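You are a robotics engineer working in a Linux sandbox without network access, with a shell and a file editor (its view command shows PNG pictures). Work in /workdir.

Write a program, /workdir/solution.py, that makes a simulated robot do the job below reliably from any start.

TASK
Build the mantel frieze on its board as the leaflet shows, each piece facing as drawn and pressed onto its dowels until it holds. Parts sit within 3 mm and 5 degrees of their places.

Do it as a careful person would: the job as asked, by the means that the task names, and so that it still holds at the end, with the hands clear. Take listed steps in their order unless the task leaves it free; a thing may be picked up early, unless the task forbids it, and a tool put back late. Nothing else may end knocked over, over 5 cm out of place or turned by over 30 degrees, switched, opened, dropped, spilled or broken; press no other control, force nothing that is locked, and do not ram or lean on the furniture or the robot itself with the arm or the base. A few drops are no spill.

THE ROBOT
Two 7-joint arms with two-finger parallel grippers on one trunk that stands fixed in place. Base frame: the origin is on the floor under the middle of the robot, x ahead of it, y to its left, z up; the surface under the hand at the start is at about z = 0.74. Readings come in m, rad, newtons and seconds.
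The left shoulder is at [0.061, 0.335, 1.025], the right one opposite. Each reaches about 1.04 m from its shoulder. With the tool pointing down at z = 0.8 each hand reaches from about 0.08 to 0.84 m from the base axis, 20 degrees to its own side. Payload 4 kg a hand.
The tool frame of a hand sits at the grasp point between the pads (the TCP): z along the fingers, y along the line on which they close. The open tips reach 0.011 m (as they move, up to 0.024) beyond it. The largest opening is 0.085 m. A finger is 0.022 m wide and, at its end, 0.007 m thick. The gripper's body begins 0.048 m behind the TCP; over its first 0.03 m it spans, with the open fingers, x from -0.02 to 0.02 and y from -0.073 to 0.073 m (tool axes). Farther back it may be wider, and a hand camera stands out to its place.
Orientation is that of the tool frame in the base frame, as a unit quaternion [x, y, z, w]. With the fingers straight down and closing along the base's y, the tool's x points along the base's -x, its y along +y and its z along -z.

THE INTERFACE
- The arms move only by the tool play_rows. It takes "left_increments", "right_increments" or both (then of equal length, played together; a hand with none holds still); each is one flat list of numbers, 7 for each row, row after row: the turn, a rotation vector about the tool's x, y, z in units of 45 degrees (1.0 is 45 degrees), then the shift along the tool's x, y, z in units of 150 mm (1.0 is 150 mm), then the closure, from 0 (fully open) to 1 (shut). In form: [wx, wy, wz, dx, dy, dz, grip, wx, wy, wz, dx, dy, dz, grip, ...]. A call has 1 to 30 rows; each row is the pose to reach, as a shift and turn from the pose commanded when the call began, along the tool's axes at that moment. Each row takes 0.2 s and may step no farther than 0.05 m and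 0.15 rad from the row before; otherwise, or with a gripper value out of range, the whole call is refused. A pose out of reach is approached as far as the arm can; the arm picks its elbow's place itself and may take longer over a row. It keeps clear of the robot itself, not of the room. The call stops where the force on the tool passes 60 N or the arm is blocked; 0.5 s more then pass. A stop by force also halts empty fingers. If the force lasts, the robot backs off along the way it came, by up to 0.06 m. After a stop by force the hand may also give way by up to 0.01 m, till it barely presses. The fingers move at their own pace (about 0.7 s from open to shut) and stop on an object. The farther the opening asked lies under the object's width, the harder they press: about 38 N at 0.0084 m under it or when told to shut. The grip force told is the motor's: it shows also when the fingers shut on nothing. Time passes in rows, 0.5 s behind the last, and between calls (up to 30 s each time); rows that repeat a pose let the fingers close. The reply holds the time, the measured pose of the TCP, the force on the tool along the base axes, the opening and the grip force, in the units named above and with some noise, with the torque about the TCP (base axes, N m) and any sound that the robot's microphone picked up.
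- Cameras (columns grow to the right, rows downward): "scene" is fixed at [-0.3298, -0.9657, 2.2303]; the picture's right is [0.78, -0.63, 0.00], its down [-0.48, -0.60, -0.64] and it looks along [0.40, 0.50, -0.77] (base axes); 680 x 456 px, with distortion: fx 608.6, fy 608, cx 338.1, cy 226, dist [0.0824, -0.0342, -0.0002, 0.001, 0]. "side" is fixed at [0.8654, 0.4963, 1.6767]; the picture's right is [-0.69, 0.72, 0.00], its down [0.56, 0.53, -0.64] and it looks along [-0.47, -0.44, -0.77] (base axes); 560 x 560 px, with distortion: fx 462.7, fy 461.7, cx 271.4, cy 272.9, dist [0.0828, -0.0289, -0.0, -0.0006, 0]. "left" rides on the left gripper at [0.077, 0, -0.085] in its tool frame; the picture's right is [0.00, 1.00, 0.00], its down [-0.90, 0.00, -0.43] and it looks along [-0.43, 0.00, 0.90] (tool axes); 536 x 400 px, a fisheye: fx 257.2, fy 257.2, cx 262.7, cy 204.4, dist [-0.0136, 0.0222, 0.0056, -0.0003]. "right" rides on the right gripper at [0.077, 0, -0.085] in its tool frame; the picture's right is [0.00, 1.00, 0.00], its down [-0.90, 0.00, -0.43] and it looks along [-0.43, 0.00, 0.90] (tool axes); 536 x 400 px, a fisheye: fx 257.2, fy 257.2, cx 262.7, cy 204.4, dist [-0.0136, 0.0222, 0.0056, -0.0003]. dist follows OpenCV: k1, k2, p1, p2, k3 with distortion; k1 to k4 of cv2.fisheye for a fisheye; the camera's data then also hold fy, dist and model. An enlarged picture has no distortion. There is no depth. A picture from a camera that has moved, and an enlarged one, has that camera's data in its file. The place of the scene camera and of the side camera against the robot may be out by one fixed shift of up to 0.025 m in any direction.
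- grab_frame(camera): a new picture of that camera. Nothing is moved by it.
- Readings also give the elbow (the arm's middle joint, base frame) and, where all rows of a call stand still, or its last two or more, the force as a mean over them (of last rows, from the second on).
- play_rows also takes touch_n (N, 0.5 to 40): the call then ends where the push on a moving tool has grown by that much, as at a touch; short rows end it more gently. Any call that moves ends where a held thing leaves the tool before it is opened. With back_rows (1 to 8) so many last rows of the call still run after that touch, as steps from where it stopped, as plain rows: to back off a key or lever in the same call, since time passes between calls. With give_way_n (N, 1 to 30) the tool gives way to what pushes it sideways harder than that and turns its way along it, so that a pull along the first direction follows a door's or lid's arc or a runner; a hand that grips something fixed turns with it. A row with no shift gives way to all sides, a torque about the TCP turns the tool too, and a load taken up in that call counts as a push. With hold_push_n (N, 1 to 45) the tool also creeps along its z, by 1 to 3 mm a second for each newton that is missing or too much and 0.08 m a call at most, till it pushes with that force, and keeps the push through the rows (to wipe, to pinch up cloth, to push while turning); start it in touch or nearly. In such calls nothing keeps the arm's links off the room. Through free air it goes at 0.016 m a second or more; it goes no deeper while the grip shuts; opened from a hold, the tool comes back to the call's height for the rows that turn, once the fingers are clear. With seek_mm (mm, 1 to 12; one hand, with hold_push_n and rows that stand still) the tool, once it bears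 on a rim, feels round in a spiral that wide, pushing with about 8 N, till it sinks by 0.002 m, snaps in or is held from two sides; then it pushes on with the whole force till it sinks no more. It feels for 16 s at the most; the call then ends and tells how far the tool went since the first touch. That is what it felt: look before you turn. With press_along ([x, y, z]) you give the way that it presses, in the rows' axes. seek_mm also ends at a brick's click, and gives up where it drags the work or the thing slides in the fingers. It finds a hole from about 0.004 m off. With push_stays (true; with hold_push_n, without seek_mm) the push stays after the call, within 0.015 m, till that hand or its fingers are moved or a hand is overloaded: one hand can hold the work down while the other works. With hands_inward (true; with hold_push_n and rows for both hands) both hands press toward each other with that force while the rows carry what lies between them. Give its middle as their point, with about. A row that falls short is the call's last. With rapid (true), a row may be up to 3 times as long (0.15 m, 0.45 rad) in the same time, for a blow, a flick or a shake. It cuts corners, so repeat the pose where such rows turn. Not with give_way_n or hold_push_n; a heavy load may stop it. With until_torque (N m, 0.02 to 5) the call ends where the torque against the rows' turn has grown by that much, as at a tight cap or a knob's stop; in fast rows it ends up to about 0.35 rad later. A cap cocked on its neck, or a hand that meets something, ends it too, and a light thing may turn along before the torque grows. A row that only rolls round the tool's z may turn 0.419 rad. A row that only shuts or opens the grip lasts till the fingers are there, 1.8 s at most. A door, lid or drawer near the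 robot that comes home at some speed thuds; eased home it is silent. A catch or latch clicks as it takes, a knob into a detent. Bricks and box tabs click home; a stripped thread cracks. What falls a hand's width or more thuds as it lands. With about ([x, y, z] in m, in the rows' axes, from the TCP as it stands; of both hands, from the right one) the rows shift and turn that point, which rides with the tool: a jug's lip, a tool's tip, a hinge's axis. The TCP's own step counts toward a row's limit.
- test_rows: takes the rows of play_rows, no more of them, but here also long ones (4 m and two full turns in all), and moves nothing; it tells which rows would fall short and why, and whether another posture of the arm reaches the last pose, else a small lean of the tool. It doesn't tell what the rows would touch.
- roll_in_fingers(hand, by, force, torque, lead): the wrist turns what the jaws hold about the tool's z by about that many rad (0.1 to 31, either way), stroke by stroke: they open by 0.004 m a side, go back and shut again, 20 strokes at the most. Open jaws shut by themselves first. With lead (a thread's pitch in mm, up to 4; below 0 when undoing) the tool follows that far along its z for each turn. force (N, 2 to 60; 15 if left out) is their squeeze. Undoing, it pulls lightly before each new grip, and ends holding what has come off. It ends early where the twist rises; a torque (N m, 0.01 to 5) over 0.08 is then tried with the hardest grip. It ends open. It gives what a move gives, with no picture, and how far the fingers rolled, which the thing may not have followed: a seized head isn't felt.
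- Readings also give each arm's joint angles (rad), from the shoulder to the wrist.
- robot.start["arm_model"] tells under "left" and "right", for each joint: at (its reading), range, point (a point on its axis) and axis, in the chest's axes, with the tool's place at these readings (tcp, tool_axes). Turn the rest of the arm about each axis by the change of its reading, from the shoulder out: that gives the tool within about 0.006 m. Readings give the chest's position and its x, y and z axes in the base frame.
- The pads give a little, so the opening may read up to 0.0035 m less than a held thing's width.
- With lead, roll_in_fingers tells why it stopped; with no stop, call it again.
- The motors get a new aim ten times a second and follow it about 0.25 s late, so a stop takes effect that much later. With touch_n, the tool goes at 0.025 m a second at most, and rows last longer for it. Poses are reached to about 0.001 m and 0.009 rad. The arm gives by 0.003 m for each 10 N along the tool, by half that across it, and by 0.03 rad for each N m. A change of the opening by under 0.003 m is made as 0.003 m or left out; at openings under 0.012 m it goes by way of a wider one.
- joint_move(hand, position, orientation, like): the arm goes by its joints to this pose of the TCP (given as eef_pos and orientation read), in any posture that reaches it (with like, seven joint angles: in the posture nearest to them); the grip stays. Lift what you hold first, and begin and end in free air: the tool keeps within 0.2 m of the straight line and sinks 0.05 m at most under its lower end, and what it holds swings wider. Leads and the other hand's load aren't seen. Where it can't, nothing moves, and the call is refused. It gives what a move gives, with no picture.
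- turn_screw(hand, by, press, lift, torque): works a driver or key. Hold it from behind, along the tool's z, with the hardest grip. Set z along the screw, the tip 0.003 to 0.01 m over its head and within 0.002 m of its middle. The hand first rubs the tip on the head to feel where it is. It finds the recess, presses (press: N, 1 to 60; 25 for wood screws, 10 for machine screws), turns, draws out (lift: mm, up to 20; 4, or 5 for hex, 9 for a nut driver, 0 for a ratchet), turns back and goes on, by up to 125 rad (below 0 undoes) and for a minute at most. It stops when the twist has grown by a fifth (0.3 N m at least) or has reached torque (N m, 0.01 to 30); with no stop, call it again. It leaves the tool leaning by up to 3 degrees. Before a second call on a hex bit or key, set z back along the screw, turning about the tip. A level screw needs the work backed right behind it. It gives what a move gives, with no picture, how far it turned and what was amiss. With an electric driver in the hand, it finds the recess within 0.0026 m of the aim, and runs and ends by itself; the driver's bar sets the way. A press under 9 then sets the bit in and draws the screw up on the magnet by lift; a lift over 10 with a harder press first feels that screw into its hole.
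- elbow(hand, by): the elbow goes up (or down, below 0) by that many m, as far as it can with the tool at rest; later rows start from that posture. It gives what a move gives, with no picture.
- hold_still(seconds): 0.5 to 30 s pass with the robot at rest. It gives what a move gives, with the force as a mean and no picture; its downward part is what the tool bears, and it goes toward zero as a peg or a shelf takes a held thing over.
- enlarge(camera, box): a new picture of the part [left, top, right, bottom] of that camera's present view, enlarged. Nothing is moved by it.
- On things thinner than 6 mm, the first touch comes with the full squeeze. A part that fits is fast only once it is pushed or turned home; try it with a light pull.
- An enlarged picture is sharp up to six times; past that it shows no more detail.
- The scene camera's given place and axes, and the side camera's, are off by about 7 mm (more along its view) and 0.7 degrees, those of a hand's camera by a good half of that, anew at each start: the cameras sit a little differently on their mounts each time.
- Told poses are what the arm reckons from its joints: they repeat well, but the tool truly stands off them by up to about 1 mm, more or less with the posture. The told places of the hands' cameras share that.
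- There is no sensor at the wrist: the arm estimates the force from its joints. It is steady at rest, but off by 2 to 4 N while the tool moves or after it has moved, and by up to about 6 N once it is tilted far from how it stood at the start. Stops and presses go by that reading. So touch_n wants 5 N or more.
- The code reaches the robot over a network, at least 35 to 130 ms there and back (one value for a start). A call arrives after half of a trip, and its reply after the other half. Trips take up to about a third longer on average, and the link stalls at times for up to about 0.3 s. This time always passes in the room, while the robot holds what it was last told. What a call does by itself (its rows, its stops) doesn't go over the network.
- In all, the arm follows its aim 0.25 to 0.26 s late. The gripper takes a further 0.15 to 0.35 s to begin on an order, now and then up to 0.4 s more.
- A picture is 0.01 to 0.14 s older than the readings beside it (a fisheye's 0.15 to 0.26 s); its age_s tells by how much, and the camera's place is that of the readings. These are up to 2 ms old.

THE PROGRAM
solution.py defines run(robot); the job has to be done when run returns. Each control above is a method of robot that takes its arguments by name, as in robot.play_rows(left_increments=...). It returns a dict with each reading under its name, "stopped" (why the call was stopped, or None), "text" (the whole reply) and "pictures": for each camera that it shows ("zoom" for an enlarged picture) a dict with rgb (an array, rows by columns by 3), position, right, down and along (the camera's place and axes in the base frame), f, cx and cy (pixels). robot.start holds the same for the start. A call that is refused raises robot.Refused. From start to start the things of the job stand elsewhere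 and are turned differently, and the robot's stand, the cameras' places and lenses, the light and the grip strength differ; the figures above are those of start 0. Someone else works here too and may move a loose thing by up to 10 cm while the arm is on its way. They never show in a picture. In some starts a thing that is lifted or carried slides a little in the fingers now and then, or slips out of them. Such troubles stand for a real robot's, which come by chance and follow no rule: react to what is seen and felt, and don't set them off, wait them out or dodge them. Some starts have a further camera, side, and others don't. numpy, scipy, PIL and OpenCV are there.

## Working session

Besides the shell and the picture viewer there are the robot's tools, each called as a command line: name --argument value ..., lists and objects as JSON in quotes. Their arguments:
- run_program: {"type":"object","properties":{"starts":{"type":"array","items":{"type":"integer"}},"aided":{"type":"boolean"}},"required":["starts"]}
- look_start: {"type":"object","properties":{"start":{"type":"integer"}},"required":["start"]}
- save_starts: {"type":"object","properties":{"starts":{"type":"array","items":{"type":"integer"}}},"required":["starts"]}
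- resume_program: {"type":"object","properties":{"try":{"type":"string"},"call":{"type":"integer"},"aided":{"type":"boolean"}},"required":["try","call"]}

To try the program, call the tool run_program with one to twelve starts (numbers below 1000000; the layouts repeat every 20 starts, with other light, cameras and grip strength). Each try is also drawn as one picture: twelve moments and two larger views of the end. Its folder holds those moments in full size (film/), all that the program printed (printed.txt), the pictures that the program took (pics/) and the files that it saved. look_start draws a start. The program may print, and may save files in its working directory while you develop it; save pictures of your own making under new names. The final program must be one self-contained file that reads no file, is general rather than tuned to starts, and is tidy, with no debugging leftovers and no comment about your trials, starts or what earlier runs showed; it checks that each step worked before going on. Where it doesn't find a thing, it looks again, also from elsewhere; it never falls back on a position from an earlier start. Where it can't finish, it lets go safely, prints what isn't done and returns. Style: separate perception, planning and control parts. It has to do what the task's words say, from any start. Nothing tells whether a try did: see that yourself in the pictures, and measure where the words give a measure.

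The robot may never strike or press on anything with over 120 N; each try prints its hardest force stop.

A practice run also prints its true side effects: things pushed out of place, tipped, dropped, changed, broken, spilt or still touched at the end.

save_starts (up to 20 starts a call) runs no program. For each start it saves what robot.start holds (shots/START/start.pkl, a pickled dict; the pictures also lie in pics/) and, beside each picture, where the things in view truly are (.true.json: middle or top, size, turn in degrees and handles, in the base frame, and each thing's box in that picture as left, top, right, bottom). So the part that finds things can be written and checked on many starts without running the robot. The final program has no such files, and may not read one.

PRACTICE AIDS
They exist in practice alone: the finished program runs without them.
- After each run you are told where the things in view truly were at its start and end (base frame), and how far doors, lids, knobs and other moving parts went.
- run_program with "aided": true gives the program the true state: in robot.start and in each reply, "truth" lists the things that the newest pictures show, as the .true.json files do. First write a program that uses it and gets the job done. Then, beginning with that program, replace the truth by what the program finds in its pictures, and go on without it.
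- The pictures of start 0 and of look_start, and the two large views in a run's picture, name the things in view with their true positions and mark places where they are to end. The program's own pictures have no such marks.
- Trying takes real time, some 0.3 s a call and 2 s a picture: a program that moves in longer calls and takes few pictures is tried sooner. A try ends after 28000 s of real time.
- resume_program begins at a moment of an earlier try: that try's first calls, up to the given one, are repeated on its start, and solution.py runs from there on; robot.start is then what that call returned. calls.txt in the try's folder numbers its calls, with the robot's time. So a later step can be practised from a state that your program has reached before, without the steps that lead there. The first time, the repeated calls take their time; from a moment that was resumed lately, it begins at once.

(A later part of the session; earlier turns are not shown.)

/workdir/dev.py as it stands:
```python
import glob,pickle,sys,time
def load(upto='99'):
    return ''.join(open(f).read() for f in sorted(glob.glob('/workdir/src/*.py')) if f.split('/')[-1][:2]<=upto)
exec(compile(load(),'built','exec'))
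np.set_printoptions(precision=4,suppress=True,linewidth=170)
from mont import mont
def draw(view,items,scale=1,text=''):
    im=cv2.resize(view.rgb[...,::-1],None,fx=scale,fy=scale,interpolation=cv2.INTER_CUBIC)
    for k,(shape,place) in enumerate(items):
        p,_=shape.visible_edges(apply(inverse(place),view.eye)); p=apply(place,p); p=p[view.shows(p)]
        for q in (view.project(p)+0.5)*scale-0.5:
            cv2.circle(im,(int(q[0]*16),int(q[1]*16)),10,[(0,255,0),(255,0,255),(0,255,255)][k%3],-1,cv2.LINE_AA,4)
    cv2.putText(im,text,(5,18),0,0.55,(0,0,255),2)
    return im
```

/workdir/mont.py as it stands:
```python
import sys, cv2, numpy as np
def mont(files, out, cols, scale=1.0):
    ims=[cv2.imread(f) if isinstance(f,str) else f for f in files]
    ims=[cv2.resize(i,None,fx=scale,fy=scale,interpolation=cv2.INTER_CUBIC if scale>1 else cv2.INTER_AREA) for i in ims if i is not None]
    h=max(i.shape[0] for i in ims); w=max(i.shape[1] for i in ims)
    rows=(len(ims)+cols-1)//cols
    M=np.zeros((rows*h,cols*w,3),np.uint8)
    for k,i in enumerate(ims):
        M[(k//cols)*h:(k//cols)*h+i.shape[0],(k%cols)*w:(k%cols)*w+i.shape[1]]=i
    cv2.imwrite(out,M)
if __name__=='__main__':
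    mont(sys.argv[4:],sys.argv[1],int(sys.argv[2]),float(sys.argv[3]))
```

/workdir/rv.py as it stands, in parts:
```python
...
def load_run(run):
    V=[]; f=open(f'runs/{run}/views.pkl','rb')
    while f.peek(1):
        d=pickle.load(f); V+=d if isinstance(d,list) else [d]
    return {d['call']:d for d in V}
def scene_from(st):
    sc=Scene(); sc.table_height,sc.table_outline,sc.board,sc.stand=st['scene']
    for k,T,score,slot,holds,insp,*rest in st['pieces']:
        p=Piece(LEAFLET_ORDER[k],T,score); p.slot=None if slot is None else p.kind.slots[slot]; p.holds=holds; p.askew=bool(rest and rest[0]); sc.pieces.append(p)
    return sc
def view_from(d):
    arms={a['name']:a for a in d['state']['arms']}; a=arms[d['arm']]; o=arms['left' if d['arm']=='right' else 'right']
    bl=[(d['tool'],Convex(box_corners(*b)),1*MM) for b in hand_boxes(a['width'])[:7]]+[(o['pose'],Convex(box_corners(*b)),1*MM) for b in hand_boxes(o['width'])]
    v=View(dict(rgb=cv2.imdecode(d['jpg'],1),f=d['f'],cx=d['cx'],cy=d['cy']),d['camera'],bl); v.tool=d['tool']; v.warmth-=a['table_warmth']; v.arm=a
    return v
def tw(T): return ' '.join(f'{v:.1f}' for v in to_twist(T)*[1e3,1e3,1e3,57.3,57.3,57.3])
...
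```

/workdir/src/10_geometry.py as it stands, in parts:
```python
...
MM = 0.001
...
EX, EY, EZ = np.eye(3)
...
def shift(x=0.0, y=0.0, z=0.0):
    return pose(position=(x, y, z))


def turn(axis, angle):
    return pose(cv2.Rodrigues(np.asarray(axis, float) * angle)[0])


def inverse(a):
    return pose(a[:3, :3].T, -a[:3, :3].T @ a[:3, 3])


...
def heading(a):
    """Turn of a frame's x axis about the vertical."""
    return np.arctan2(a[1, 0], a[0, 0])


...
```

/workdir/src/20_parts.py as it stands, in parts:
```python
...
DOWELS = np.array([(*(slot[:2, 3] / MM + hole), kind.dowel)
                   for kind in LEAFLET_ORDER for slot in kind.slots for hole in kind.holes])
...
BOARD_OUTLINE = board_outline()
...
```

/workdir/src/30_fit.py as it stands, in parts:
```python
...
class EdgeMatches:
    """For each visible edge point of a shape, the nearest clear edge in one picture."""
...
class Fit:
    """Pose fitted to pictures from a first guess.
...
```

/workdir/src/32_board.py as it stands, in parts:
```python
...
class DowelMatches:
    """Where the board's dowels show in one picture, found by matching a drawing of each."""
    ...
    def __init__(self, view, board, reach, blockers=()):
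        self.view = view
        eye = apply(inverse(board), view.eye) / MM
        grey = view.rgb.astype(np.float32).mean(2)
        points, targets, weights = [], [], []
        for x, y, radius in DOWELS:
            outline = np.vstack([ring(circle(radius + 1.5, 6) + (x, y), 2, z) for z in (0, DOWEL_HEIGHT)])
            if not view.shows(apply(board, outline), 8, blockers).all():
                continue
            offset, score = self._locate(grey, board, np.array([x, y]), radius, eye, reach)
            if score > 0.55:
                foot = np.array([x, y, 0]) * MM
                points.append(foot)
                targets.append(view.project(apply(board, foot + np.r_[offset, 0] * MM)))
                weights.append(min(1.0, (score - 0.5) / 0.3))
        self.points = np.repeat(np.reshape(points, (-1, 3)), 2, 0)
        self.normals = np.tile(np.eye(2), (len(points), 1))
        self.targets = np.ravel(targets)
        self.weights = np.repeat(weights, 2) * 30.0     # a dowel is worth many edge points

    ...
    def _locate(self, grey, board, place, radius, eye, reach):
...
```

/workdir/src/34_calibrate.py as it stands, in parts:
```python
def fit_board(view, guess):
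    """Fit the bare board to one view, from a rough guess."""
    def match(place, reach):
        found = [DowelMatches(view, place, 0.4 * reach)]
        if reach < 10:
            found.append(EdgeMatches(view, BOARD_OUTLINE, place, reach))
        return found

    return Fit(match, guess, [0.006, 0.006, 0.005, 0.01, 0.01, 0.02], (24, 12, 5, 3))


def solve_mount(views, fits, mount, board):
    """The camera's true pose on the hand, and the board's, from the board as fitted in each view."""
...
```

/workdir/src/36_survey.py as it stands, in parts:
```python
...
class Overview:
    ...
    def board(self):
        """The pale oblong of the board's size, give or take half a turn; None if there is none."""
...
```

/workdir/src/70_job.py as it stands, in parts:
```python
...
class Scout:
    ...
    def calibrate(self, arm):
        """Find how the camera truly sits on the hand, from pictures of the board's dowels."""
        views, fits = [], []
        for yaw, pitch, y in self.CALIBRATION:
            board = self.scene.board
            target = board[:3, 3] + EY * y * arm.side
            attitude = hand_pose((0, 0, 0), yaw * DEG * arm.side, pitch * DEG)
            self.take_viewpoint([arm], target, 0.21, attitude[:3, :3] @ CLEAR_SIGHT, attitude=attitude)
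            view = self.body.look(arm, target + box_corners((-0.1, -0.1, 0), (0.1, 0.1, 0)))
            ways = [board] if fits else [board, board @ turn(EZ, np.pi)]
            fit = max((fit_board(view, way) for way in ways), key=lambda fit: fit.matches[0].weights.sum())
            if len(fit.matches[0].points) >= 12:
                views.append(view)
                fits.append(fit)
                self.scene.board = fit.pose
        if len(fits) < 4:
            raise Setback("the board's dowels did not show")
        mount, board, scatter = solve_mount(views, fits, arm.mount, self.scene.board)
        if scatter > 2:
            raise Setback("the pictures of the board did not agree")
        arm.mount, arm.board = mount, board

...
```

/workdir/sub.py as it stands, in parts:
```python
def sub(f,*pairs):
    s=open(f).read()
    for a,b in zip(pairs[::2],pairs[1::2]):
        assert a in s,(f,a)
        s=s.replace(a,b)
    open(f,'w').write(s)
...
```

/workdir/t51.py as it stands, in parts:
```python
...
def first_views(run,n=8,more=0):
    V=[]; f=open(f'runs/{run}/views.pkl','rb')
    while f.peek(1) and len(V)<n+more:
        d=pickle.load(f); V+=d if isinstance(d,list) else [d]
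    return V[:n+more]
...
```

```bash
cd /workdir; cat rv.py seg.sh; ./seg.sh 048_start108 0 82 200 | cut -c1-220 | head -120
```

```text
from dev import *
def load_run(run):
    V=[]; f=open(f'runs/{run}/views.pkl','rb')
    while f.peek(1):
        d=pickle.load(f); V+=d if isinstance(d,list) else [d]
    return {d['call']:d for d in V}
def scene_from(st):
    sc=Scene(); sc.table_height,sc.table_outline,sc.board,sc.stand=st['scene']
    for k,T,score,slot,holds,insp,*rest in st['pieces']:
        p=Piece(LEAFLET_ORDER[k],T,score); p.slot=None if slot is None else p.kind.slots[slot]; p.holds=holds; p.askew=bool(rest and rest[0]); sc.pieces.append(p)
    return sc
def view_from(d):
    arms={a['name']:a for a in d['state']['arms']}; a=arms[d['arm']]; o=arms['left' if d['arm']=='right' else 'right']
    bl=[(d['tool'],Convex(box_corners(*b)),1*MM) for b in hand_boxes(a['width'])[:7]]+[(o['pose'],Convex(box_corners(*b)),1*MM) for b in hand_boxes(o['width'])]
    v=View(dict(rgb=cv2.imdecode(d['jpg'],1),f=d['f'],cx=d['cx'],cy=d['cy']),d['camera'],bl); v.tool=d['tool']; v.warmth-=a['table_warmth']; v.arm=a
    return v
def tw(T): return ' '.join(f'{v:.1f}' for v in to_twist(T)*[1e3,1e3,1e3,57.3,57.3,57.3])
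if __name__=='__main__':
    R=load_run(sys.argv[1]); ims=[]
    for c in eval(sys.argv[2]):
        d=R[c]; v=view_from(d); sc=scene_from(d['state'])
        ims.append(draw(v,[(p.kind.shape,p.pose) for p in sc.pieces] if len(sys.argv)>3 else [],text=str(c)))
    mont(ims,'v/a.png',min(3,len(ims)),1 if len(ims)<7 else 0.8)
#!/bin/bash
# seg.sh run from to
f=/workdir/runs/$1/log.txt; [ -f $f ] || f=/workdir/runs/$1/printed.txt
grep -v '^ *$' $f | awk -F'[][ ]' -v a=$2 -v b=$3 '$2>=a && $2<=b' | cut -c1-${4:-230}
[39 108s 69] SETBACK the board's dowels did not show [85.2, 85.2]
[78 220s 139] SETBACK the board's dowels did not show [85.2, 85.2]
```

```bash
cd /workdir; python3 - <<'E'
from rv import *
R=load_run('048_start108')
print(sorted(R)[:30])
for c in sorted(R)[:14]:
    d=R[c]; print(c,d['arm'],d['camera'][:3,3].round(3), None if d['state']['scene'][2] is None else (d['state']['scene'][2][:3,3].round(3), np.degrees(heading(d['state']['scene'][2])).round(1)))
E
python3 rv.py 048_start108 "sorted(R)[:13]"; cat hooks.py | head -80
```

```text
[4, 8, 11, 13, 17, 21, 24, 26, 29, 32, 34, 36, 39, 44, 48, 51, 53, 57, 61, 64, 66, 68, 71, 73, 75, 78, 83, 87, 90, 92]
4 left [0.399 0.47  1.16 ] None
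8 left [0.4  0.18 1.16] None
11 left [0.66 0.1  1.16] None
13 left [0.659 0.501 1.16 ] None
17 right [ 0.4  -0.47  1.16] None
21 right [ 0.4   -0.18   1.161] None
24 right [ 0.66  -0.1    1.159] None
26 right [ 0.66 -0.5   1.16] None
29 right [ 0.694 -0.001  0.967] (array([0.659, 0.099, 0.761]), np.float64(-0.0))
32 right [ 0.68  -0.061  0.968] (array([0.67 , 0.105, 0.76 ]), np.float64(-0.2))
34 right [ 0.625 -0.05   0.965] (array([0.67 , 0.105, 0.76 ]), np.float64(-0.2))
36 right [0.678 0.039 0.967] (array([0.67 , 0.105, 0.76 ]), np.float64(-0.2))
39 right [0.565 0.055 0.942] (array([0.67 , 0.105, 0.76 ]), np.float64(-0.2))
44 left [0.42 0.49 1.15] (array([0.681, 0.098, 0.762]), np.float64(-2.0))


# ---------------- development only ----------------
import pickle,time,os,traceback
np.set_printoptions(precision=4,suppress=True,linewidth=170)
def tw(T): return ' '.join(f'{v:.1f}' for v in to_twist(T)*[1e3,1e3,1e3,57.3,57.3,57.3])
class Counter:
    def __init__(s,robot): s.r=robot; s.n=0; s.start=robot.start; s.Refused=robot.Refused; s.last=robot.start; s.truth=None
    def __getattr__(s,k):
        def f(**a):
            r=getattr(s.r,k)(**a); s.n+=1
            if 'time' in r and 'left_eef_pos' in r: s.last=r
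            if r.get('stopped') or r.get('heard'): log('   !',str(r.get('stopped')).replace('the force on the tool changed by as much as was asked; the commanded pose now lies on the row\'s line, as far along as the tool got','touch'),r.get('heard'))
            if k=='joint_move': log('   joint_move',a['hand'],r[a['hand']+'_joint angles'])
            return r
        return f
T0=time.time(); ROBOT=None; VIEWS=[]
def log(*a):
    with open('log.txt','a') as f: print(f'[{ROBOT.n} {ROBOT.last["time"]:.0f}s {time.time()-T0:.0f}]',*a,file=f)
def hook(owner,name,after=None,before=None):
    old=owner[name] if isinstance(owner,dict) else getattr(owner,name)
    def new(*a,**k):
        if before: before(*a,**k)
        r=old(*a,**k)
        if after: after(r,*a,**k)
        return r
    owner.__setitem__(name,new) if isinstance(owner,dict) else setattr(owner,name,new)
G=globals()
def ki(k): return LEAFLET_ORDER.index(k)
def rest_i(p): return [i for i,r in enumerate(p.kind.rests) if any(np.allclose(r@s,p.kind.nearest_rest(p.pose)) for s in p.kind.symmetries)][0]
def pname(p): return f'{p.kind.name[:4]}{rest_i(p)}({p.middle[0]:.3f},{p.middle[1]:.3f},{heading(p.pose@inverse(p.kind.nearest_rest(p.pose)))/DEG:.0f}) {p.score:.2f}'+(f' ASKEW z{p.middle[2]:.3f} up{p.pose[2,:3].round(2)}' if p.askew else '')
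def state(job):
    sc=job.scene
    return dict(scene=(sc.table_height,sc.table_outline,sc.board,sc.stand),focus=job.focus,
        pieces=[(ki(p.kind),p.pose,p.score,None if p.slot is None else [i for i,s in enumerate(p.kind.slots) if s is p.slot][0],p.holds,p.inspected,p.askew) for p in sc.pieces],
        arms=[{k:v for k,v in a.__dict__.items() if k not in('reach','load','lens','home')} for a in job.body.arms])
def restore(job,st):
    sc=job.scene; sc.table_height,sc.table_outline,sc.board,sc.stand=st['scene']; job.focus=st['focus']
    for k,T,score,slot,holds,insp,*rest in st['pieces']:
        p=Piece(LEAFLET_ORDER[k],T,score); p.slot=None if slot is None else p.kind.slots[slot]; p.holds,p.inspected=holds,insp; p.askew=bool(rest and rest[0]); sc.pieces.append(p)
    for a,d in zip(job.body.arms,st['arms']): d.pop('home',0); a.__dict__.update(d)
def on_look(v,body,arm,*a,**k):
    v.call=ROBOT.n; VIEWS.append(dict(call=ROBOT.n,arm=arm.name,state=state(JOB),camera=v.camera,tool=v.tool,f=v.f,cx=v.centre[0],cy=v.centre[1],jpg=cv2.imencode('.png',v.rgb,[cv2.IMWRITE_PNG_COMPRESSION,1])[1],load=[JOB.scene.pieces.index(x.load) if x.load else None for x in body.arms]))
    with open('views.pkl','ab') as f: pickle.dump(VIEWS.pop(),f)
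hook(Body,'look',on_look)
hook(G,'solve_mount',lambda r,views,fits,m,b: log('mount',tw(inverse(m)@r[0]),'board',tw(r[1]),f'rms {r[2]:.2f}',[len(f.matches[0].points)//2 for f in fits]))
hook(G,'refresh',lambda r,sc,*a,**k: log('refresh',[sum(p.kind is k for p in sc.loose) for k in LEAFLET_ORDER],', '.join(map(pname,r))))
LAST={}
hook(G,'along_fresh_edge',lambda r,*a: log('fresh edge',r and pname(r)))
hook(G,'read_profile',lambda r,sc,p,*a: log('profile',pname(p),f'share {r:.2f}'))
hook(G,'read_holes',lambda r,sc,v,p: log('holes',v.call,r,pname(p),'was',LAST['was']),lambda sc,v,p: LAST.update(was=pname(p)))
hook(G,'fit_on_table',lambda r,*a,**k: LAST.update(fit=r))
hook(G,'fit_freely',lambda r,*a,**k: LAST.update(fit=r))
hook(G,'search_window',lambda r,sc,maps,kind,c,*a: log('  window',c,r and f'{r.support:.2f} {r.evidence:.3f} {tw(r.pose)}'))
hook(G,'add_fallen',lambda r,sc,views,kind,point,outward=EY: log('SEARCH',[v.call for v in views],ki(kind),tuple(point.round(3).tolist()),tuple(outward.round(2).tolist()),'->',r and pname(r)))
hook(G,'track',lambda r,sc,v,p: log('track',r,f'{LAST["fit"].support:.2f}',tw(inverse(LAST['p'])@LAST['fit'].pose)),lambda sc,v,p: LAST.update(p=p.pose))
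hook(G,'board_in_view',lambda r,sc,v,guess,focus,*a,**k: LAST.update(b=LAST.get('b','')+' B '+tw(shift(*-focus)@r@inverse(guess)@shift(*focus))))
def on_held(r,sc,views,p,tool,search):
    d=inverse(sc.board)@r.pose; s=min(p.kind.slots,key=lambda s:abs(s[1,3]-d[1,3])); d=min((inverse(s)@d@y for y in p.kind.symmetries),key=lambda d:abs(heading(d)))
    slide=inverse(tool)@r.pose@inverse(p.pose)@tool
    if np.linalg.norm(slide[:3,3])>3*MM or turn_between(np.eye(4),slide)>3.5*DEG: SLIDES.append(ROBOT.n)
    log(f'  held {r.support:.2f} slide',tw(slide),'| at',tw(d),'|',LAST.pop('b',''))
hook(G,'locate_held',on_held)
hook(Planner,'next_move',lambda m,pl,p: m and log(f'MOVE {p.kind.name} {m.arm.name} w{m.width*1e3:.0f} tilt {tilt_of(m.start@m.hold)/DEG:.0f}/{tilt_of(m.goal@m.hold)/DEG:.0f}', 'to',m.goal[:3,3].round(3),'slot' if m.slot is not None else 'stage','q',m.arm.joints[:3]))
def on_play(r,body,arm,path,pressing=False,**k):
    m=to_twist(inverse(path[-1])@arm.pose)
    if r and not pressing and len(path)>6 and (np.linalg.norm(m[:3])>4*MM or np.linalg.norm(m[3:])>2*DEG):
        log('   MISS',arm.name,tw(inverse(path[-1])@arm.pose),'goal',path[-1][:3,3],'z',path[-1][:3,2],'x',path[-1][:3,0],'post',np.array(arm.reach.posture(path[-1])),'q',arm.joints,ROBOT.last['text'][:220].replace('\n',' | '))
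hook(Body,'play',on_play)
def on_glide(r,body,arm,path,pressing=False,**k):
    if pressing and len(path)>1: LAST['push']=LAST.get('push','')+f' {arm.pose[2,3]*1e3:.1f}:{arm.force[0]:.0f},{arm.force[1]:.0f},{arm.force[2]:.0f}'
hook(Body,'play',on_glide)
hook(Handler,'push',lambda r,h,arm,tool: log('  push',h.body.snapped,arm.name,f'tilt {tilt_of(tool)/DEG:.0f} z0 {tool[2,3]*1e3:.1f}',LAST.pop('push','')))
hook(Handler,'slide_on',lambda r,h,arm,goal: log('  slide',LAST['push'].count(':')>1 and (STUCK.append(ROBOT.n) or 'STUCK') or '',LAST.pop('push','')),lambda h,arm,goal: LAST.pop('push',''))
hook(G,'board_rise',lambda r,*a: (log(f'  board rise {r*1e3:.1f}'),SETBACKS.append((ROBOT.n,f'redo {r*1e3:.0f}'))))
hook(Planner,'move_aside',lambda m,pl,p,c: log('ASIDE',pname(p),m and (m.arm.name,m.goal[:3,3].round(3),round(heading(m.goal)/DEG))))
STUCK=[]
hook(G,'fit_shape',lambda r,*a,**k: LAST.update(shape=r))
hook(G,'is_in_place',lambda r,sc,v,p: log('  review',r,p.kind.name[:4],round(p.slot[1,3],2),f"{LAST['shape'].support:.2f} {sum(m.length for m in LAST['shape'].matches):.2f}",tw(inverse(p.pose)@LAST['shape'].pose)))
hook(Planner,'drag',lambda r,pl,p: (log('DRAG',pname(p),r and (r[0].name,tw(r[1]),tw(r[2]))),SETBACKS.append((ROBOT.n,'drag'))))
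```

View /workdir/v/a.png

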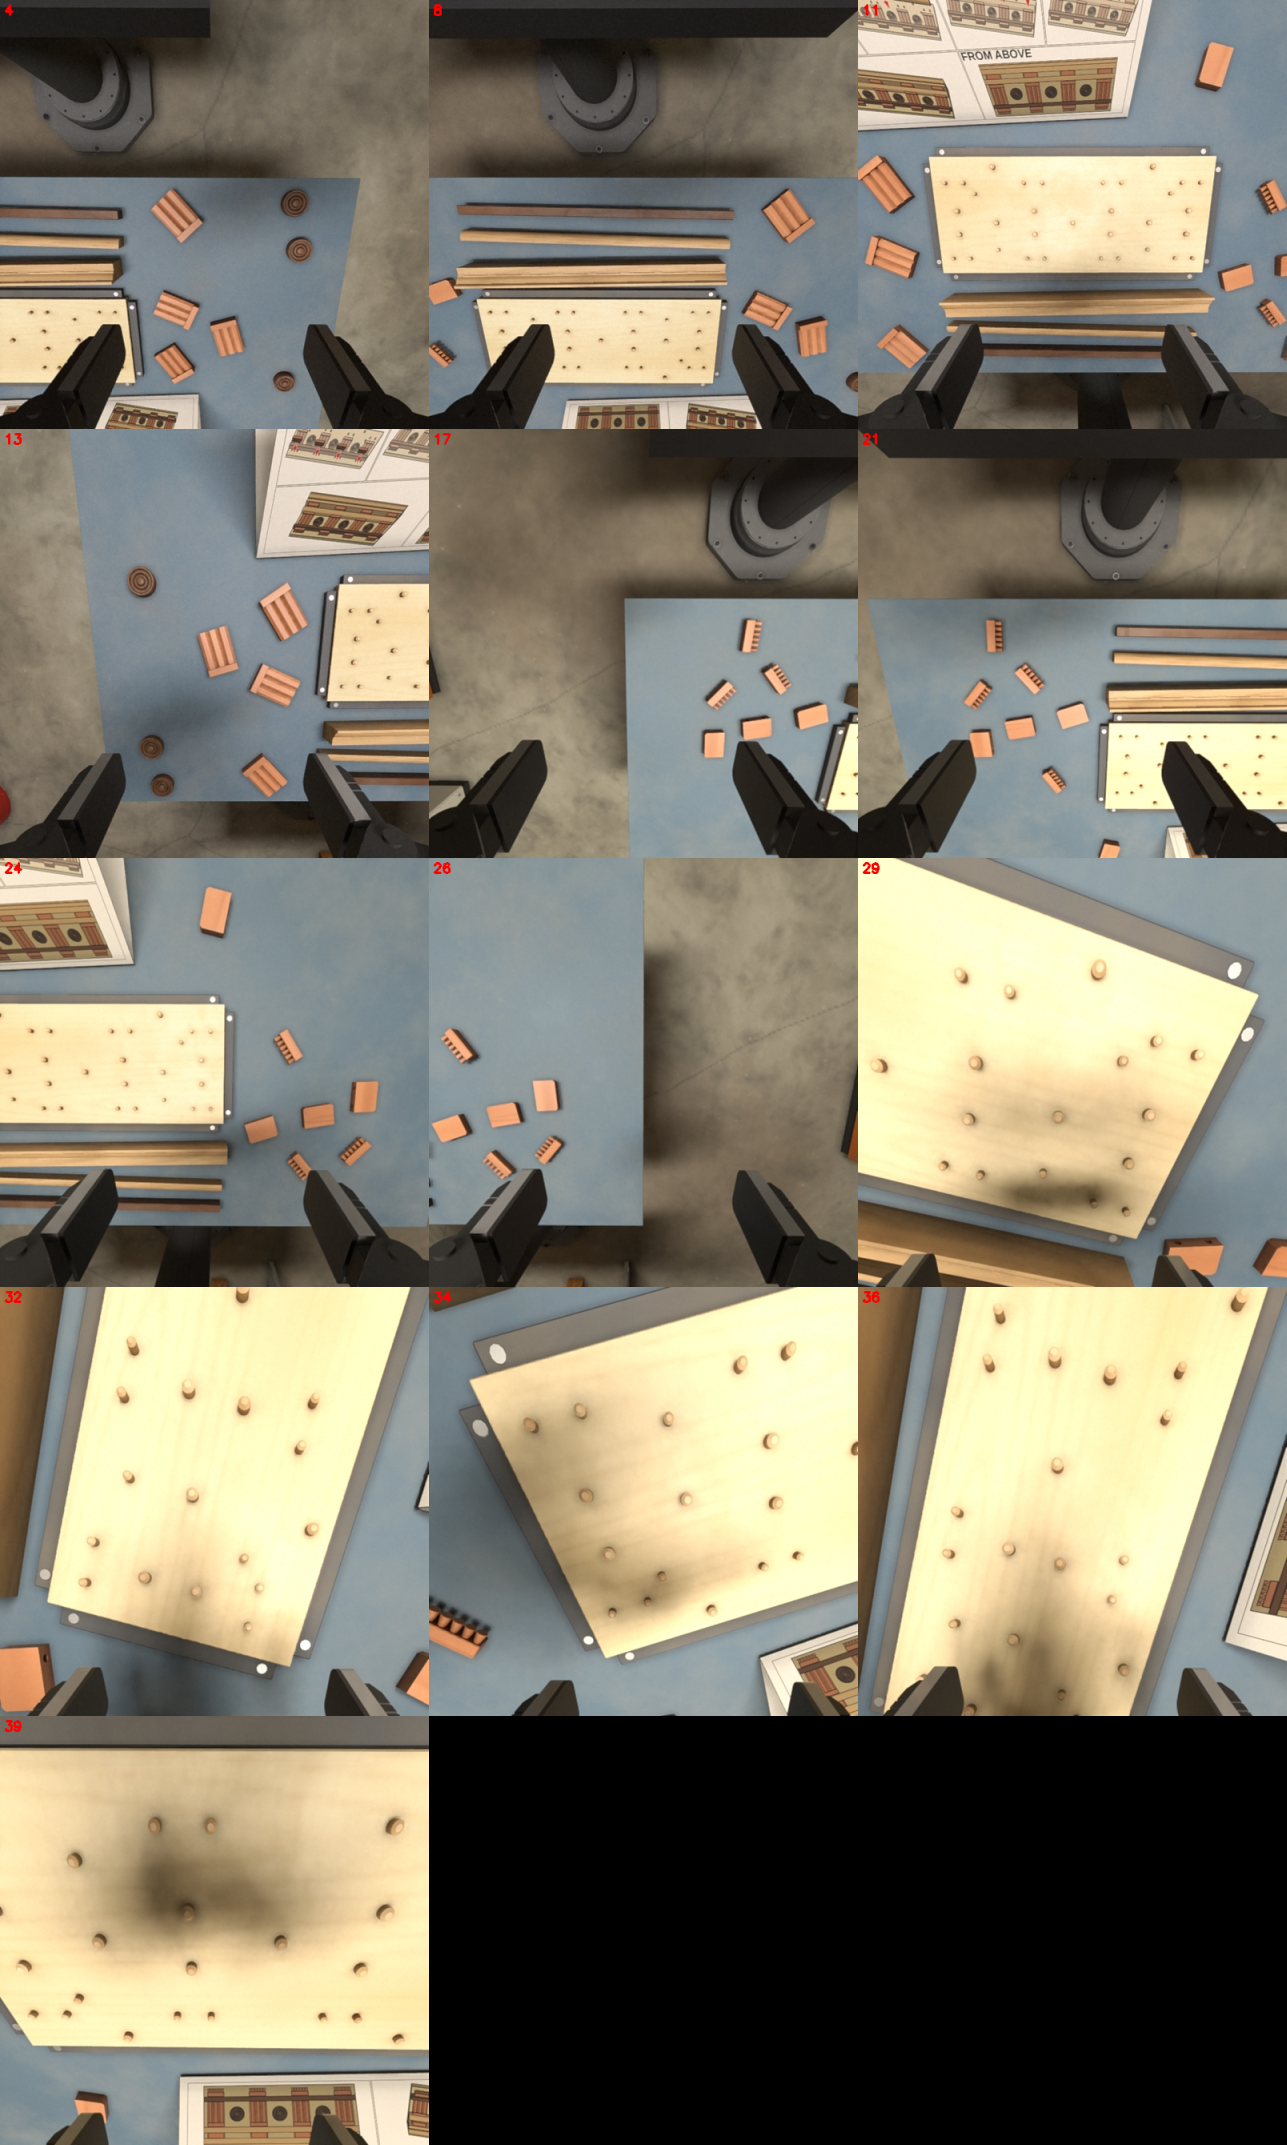

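```bash
cd /workdir; cat dev.py; cat > t59.py <<'E'
from rv import *
R=load_run('048_start108'); ims=[]
for c in [29,32,34,36,39]:
    d=R[c]; v=view_from(d); sc=scene_from(d['state'])
    b0=scene_from(R[29]['state']).board
    for nm,g in (('last',sc.board),('survey',b0)):
        f=fit_board(v,g)
        print(c,nm,len(f.matches[0].points)//2,tw(g),'->',tw(f.pose))
    ims.append(draw(v,[(BOARD_OUTLINE,sc.board)],text=str(c)))
mont(ims,'v/a.png',3,1)
E
python3 t59.py; grep -h "mount" runs/04[458]_start*/log.txt | awk '{print $5,$6,$7,$8,$9,$10}' | python3 -c "
import sys,numpy as np
a=np.array([[float(x) for x in l.split()] for l in sys.stdin]); print(a.shape,a.std(0).round(2),np.abs(a).max(0))"
```

```text
import glob,pickle,sys,time
def load(upto='99'):
    return ''.join(open(f).read() for f in sorted(glob.glob('/workdir/src/*.py')) if f.split('/')[-1][:2]<=upto)
exec(compile(load(),'built','exec'))
np.set_printoptions(precision=4,suppress=True,linewidth=170)
from mont import mont
def draw(view,items,scale=1,text=''):
    im=cv2.resize(view.rgb[...,::-1],None,fx=scale,fy=scale,interpolation=cv2.INTER_CUBIC)
    for k,(shape,place) in enumerate(items):
        p,_=shape.visible_edges(apply(inverse(place),view.eye)); p=apply(place,p); p=p[view.shows(p)]
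        for q in (view.project(p)+0.5)*scale-0.5:
            cv2.circle(im,(int(q[0]*16),int(q[1]*16)),10,[(0,255,0),(255,0,255),(0,255,255)][k%3],-1,cv2.LINE_AA,4)
    cv2.putText(im,text,(5,18),0,0.55,(0,0,255),2)
    return im
29 last 17 659.0 99.2 760.9 -0.0 0.0 -0.0 -> 669.9 104.5 760.4 -0.3 -0.1 -0.2
29 survey 17 659.0 99.2 760.9 -0.0 0.0 -0.0 -> 669.9 104.5 760.4 -0.3 -0.1 -0.2
32 last 2 669.9 104.5 760.4 -0.3 -0.1 -0.2 -> 678.1 94.9 758.3 -0.0 0.3 -2.5
32 survey 16 659.0 99.2 760.9 -0.0 0.0 -0.0 -> 655.9 109.5 765.3 0.0 -0.4 -0.3
34 last 2 669.9 104.5 760.4 -0.3 -0.1 -0.2 -> 678.9 99.9 757.6 0.7 -0.4 -4.6
34 survey 16 659.0 99.2 760.9 -0.0 0.0 -0.0 -> 647.4 101.0 762.0 0.5 -0.3 -0.2
36 last 5 669.9 104.5 760.4 -0.3 -0.1 -0.2 -> 664.1 104.5 765.6 -0.9 -0.5 6.3
36 survey 17 659.0 99.2 760.9 -0.0 0.0 -0.0 -> 655.2 109.4 765.3 -0.0 -0.4 -0.3
39 last 7 669.9 104.5 760.4 -0.3 -0.1 -0.2 -> 680.6 97.7 761.7 -3.5 -0.3 -2.0
39 survey 2 659.0 99.2 760.9 -0.0 0.0 -0.0 -> 668.9 93.0 744.8 1.2 1.0 0.8
(70, 6) [2.31 2.59 5.   0.23 0.25 0.25] [ 7.4  6.7 12.7  0.6  0.6  0.6]
```

View /workdir/v/a.png

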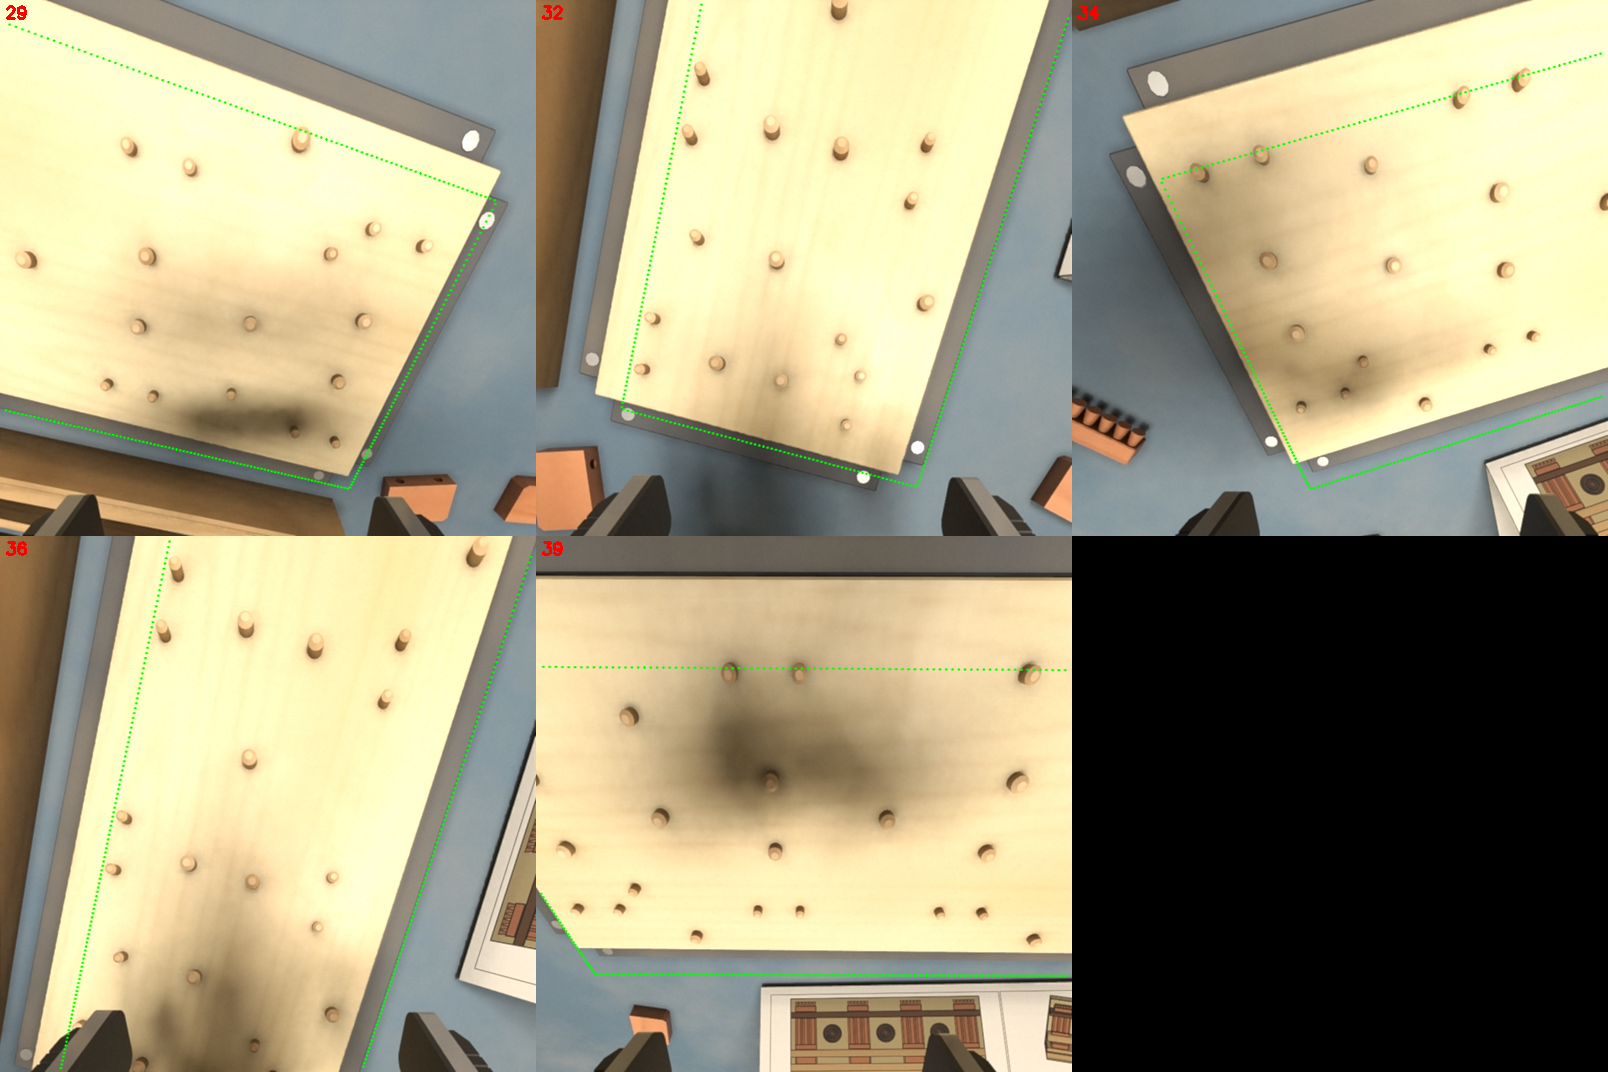

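```bash
cd /workdir; rm -rf src_bak6; cp -r src src_bak6; cat sub.py; cat t51.py | head -40; python3 - <<'E'
from sub import *
sub('src/32_board.py','''def fit_board(view, guess):
    """Fit the bare board to one view, from a rough guess."""
    def match(place, reach):
        found = [DowelMatches(view, place, 0.4 * reach)]
        if reach < 10:
            found.append(EdgeMatches(view, BOARD_OUTLINE, place, reach))
        return found

    return Fit(match, guess, [0.006, 0.006, 0.005, 0.01, 0.01, 0.02], (24, 12, 5, 3))
''','''def fit_board(view, guesses):
    """Fit the bare board to one view, from guesses that may be 2 cm out; None if too few dowels agree."""
    def match(place, reach):
        found = [DowelMatches(view, place, 0.4 * reach)]
        if reach < 10:
            found.append(EdgeMatches(view, BOARD_OUTLINE, place, reach))
        return found

    fits = [Fit(match, guess @ shift(x, y), [0.006, 0.006, 0.005, 0.01, 0.01, 0.02], (24, 12, 5, 3))
            for guess in guesses for x, y in itertools.product((0, -13 * MM, 13 * MM), repeat=2)]
    fit = max(fits, key=lambda fit: fit.matches[0].weights.sum())
    return fit if fit.matches[0].found >= max(6, 0.6 * fit.matches[0].expected) else None
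''')
sub('src/32_board.py','''        points, targets, weights = [], [], []
        for x, y, radius in DOWELS:''','''        points, targets, weights, self.expected = [], [], [], 0
        for x, y, radius in DOWELS:''')
sub('src/32_board.py','''            offset, score = self._locate(''','''            self.expected += 1
            offset, score = self._locate(''')
sub('src/32_board.py','''        self.points = np.repeat(''','''        self.found = len(points)
        self.points = np.repeat(''')
sub('src/70_job.py','''            ways = [board] if fits else [board, board @ turn(EZ, np.pi)]
            fit = max((fit_board(view, way) for way in ways), key=lambda fit: fit.matches[0].weights.sum())
            if len(fit.matches[0].points) >= 12:
                views.append(view)
                fits.append(fit)
                self.scene.board = fit.pose
''','''            fit = fit_board(view, [board] if fits else [board, board @ turn(EZ, np.pi)])
            if fit:
                views.append(view)
                fits.append(fit)
                self.scene.board = shift(*board[:3, 3]) @ turn(EZ, heading(fit.pose))
''')
E
grep -n "fit_board" src/*.py hooks.py
```

```text
def sub(f,*pairs):
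    s=open(f).read()
    for a,b in zip(pairs[::2],pairs[1::2]):
        assert a in s,(f,a)
        s=s.replace(a,b)
    open(f,'w').write(s)
def between(f,a,b):
    s=open(f).read(); i=s.index(a); return s[i:s.index(b,i)] if b else s[i:]
from rv import *
import os
def first_views(run,n=8,more=0):
    V=[]; f=open(f'runs/{run}/views.pkl','rb')
    while f.peek(1) and len(V)<n+more:
        d=pickle.load(f); V+=d if isinstance(d,list) else [d]
    return V[:n+more]
def survey_views(run):
    V=first_views(run)
    if V[0]['call']>15: return None
    views=[view_from(d) for d in V]
    for arm in ('left','right'):
        vs=[v for v in views if v.arm['name']==arm]; ch=table_warmth(vs)
        for v in vs: v.warmth-=ch
    return views
def runs(): return [r for r in sorted(os.listdir('runs')) if os.path.exists(f'runs/{r}/views.pkl') and r>='026']
if __name__=='__main__':
  for run in runs():
    try: views=survey_views(run)
    except Exception as e: print(run,repr(e)); continue
    if not views: continue
    ov=Overview(views,0.74)
    b=ov.board()
    top = Grid(*ov.EXTENT, ov.CELL, ov.height + BOARD_THICKNESS * MM)
    st=sorted(glob.glob(f'runs/{run}/state*.pkl'))
    B=pickle.load(open(st[0],'rb'))['scene'][2]
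    loc=apply(inverse(B),top.points); ins=(np.abs(loc[...,:2])<BOARD_HALF*MM-0.01).all(-1)
    out=[]
    for i in (2,6):
        v=views[i]; s=top.seen(v)&ins; g=v.smooth[...,1]
        out.append(f'tab {np.median(g[v.warmth<0.11]):.0f} brd {np.median(top.lay(v,g)[s]):.0f} w {np.median(top.lay(v,v.warmth)[s]):.2f} pale {ov._pale(v,top)[s].mean():.2f}')
    print(run,' | '.join(out),b is not None and (np.round((b[:2,3]-B[:2,3])*1e3)))
src/34_calibrate.py:1:def fit_board(view, guess):
src/39z_track.py:61:def fit_board_near(scene, view, guess, focus, spread, reaches):
src/39z_track.py:86:    return fit_board_near(scene, view, guess, focus, spread, (7, 4, 3)).pose
src/39z_track.py:98:    fit = max((fit_board_near(scene, view, shift(z=height) @ lying, focus, spread, (9, 5, 3))
src/70_job.py:81:            fit = max((fit_board(view, way) for way in ways), key=lambda fit: fit.matches[0].weights.sum())Traceback (most recent call last):
  File "<stdin>", line 2, in <module>
  File "/workdir/sub.py", line 4, in sub
    assert a in s,(f,a)
           ^^^^^^
AssertionError: ('src/32_board.py', 'def fit_board(view, guess):\n    """Fit the bare board to one view, from a rough guess."""\n    def match(place, reach):\n        found = [DowelMatches(view, place, 0.4 * reach)]\n        if reach < 10:\n            found.append(EdgeMatches(view, BOARD_OUTLINE, place, reach))\n        return found\n\n    return Fit(match, guess, [0.006, 0.006, 0.005, 0.01, 0.01, 0.02], (24, 12, 5, 3))\n')
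```

```bash
cd /workdir; python3 - <<'E'
from sub import *
sub('src/34_calibrate.py','''def fit_board(view, guess):
    """Fit the bare board to one view, from a rough guess."""
''','''def fit_board(view, guesses):
    """Fit the bare board to one view, from guesses that may be 2 cm out; None if too few dowels agree."""
''','''    return Fit(match, guess, [0.006, 0.006, 0.005, 0.01, 0.01, 0.02], (24, 12, 5, 3))
''','''    fits = [Fit(match, guess @ shift(x, y), [0.006, 0.006, 0.005, 0.01, 0.01, 0.02], (24, 12, 5, 3))
            for guess in guesses for x, y in itertools.product((0, -13 * MM, 13 * MM), repeat=2)]
    fit = max(fits, key=lambda fit: fit.matches[0].weights.sum())
    return fit if fit.matches[0].found >= max(6, 0.6 * fit.matches[0].expected) else None
''')
sub('src/32_board.py','''        points, targets, weights = [], [], []
        for x, y, radius in DOWELS:''','''        points, targets, weights, self.expected = [], [], [], 0
        for x, y, radius in DOWELS:''')
sub('src/32_board.py','''            offset, score = self._locate(''','''            self.expected += 1
            offset, score = self._locate(''')
sub('src/32_board.py','''        self.points = np.repeat(''','''        self.found = len(points)
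        self.points = np.repeat(''')
sub('src/70_job.py','''            ways = [board] if fits else [board, board @ turn(EZ, np.pi)]
            fit = max((fit_board(view, way) for way in ways), key=lambda fit: fit.matches[0].weights.sum())
            if len(fit.matches[0].points) >= 12:
                views.append(view)
                fits.append(fit)
                self.scene.board = fit.pose
''','''            fit = fit_board(view, [board] if fits else [board, board @ turn(EZ, np.pi)])
            if fit:
                views.append(view)
                fits.append(fit)
                self.scene.board = shift(*board[:3, 3]) @ turn(EZ, heading(fit.pose))
''')
E
cat > t60.py <<'E'
from t51 import *
for run in eval(sys.argv[1]):
    V=first_views(run,18)
    if V[0]['call']>15: continue
    board=scene_from(V[8]['state']).board; out=[]
    for W in (V[8:13],V[13:18]):
        views,fits=[],[]; t=time.time()
        for d in W:
            v=view_from(d)
            fit=fit_board(v,[board] if fits else [board,board@turn(EZ,np.pi)])
            if fit:
                views.append(v); fits.append(fit); board=shift(*board[:3,3])@turn(EZ,heading(fit.pose))
        m0=v.arm['mount']
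        m,b,s=solve_mount(views,fits,m0,board)
        print(run,d['arm'],' '.join(f'{f.matches[0].found}/{f.matches[0].expected}' for f in fits),'| mount',tw(inverse(m0)@m),'| board',tw(b),f'| rms {s:.2f} t {time.time()-t:.0f}',flush=True)
        if run.endswith('108'): break
E
python3 t60.py "['048_start108','048_start104','048_start105']"; grep -h mount runs/048_start10[45]/log.txt
```

```text
048_start108 right 17/17 16/16 16/16 17/18 20/20 | mount 2.8 9.1 8.7 0.1 -0.3 -0.3 | board 659.0 100.1 758.1 0.0 -0.0 -0.1 | rms 0.62 t 23
048_start104 right 17/17 17/17 16/16 22/22 21/21 | mount 3.2 0.7 -2.8 0.1 -0.1 0.2 | board 559.1 0.0 757.9 0.0 0.0 -0.0 | rms 0.36 t 25
048_start104 left 17/17 17/17 16/16 22/22 20/20 | mount 0.4 -2.6 3.7 -0.1 -0.5 -0.4 | board 558.8 0.4 757.6 -0.1 0.0 -0.0 | rms 0.42 t 23
048_start105 right 17/17 17/17 16/16 22/22 20/20 | mount -0.5 -1.1 5.8 0.1 0.1 0.1 | board 559.1 -0.2 757.5 0.1 0.0 -0.1 | rms 0.34 t 24
048_start105 left 17/17 17/17 16/16 22/22 20/20 | mount -0.8 1.1 3.8 0.1 0.1 0.3 | board 558.6 0.1 757.5 -0.0 0.1 -0.1 | rms 0.42 t 24
[39 113s 63] mount 3.2 0.7 -2.8 0.1 -0.1 0.2 board 559.1 0.0 757.9 0.0 0.0 -0.0 rms 0.36 [17, 17, 16, 22, 21]
[53 147s 81] mount 0.4 -2.6 3.7 -0.1 -0.5 -0.4 board 558.8 0.4 757.6 -0.1 0.1 -0.0 rms 0.43 [17, 17, 16, 22, 20]
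[39 114s 63] mount -0.5 -1.2 5.8 0.1 0.1 0.1 board 559.1 -0.2 757.5 0.1 0.0 -0.1 rms 0.34 [17, 17, 16, 22, 20]
[53 148s 84] mount -0.8 1.1 3.8 0.1 0.1 0.3 board 558.6 0.1 757.5 -0.0 0.1 -0.1 rms 0.41 [17, 17, 16, 22, 20]
```

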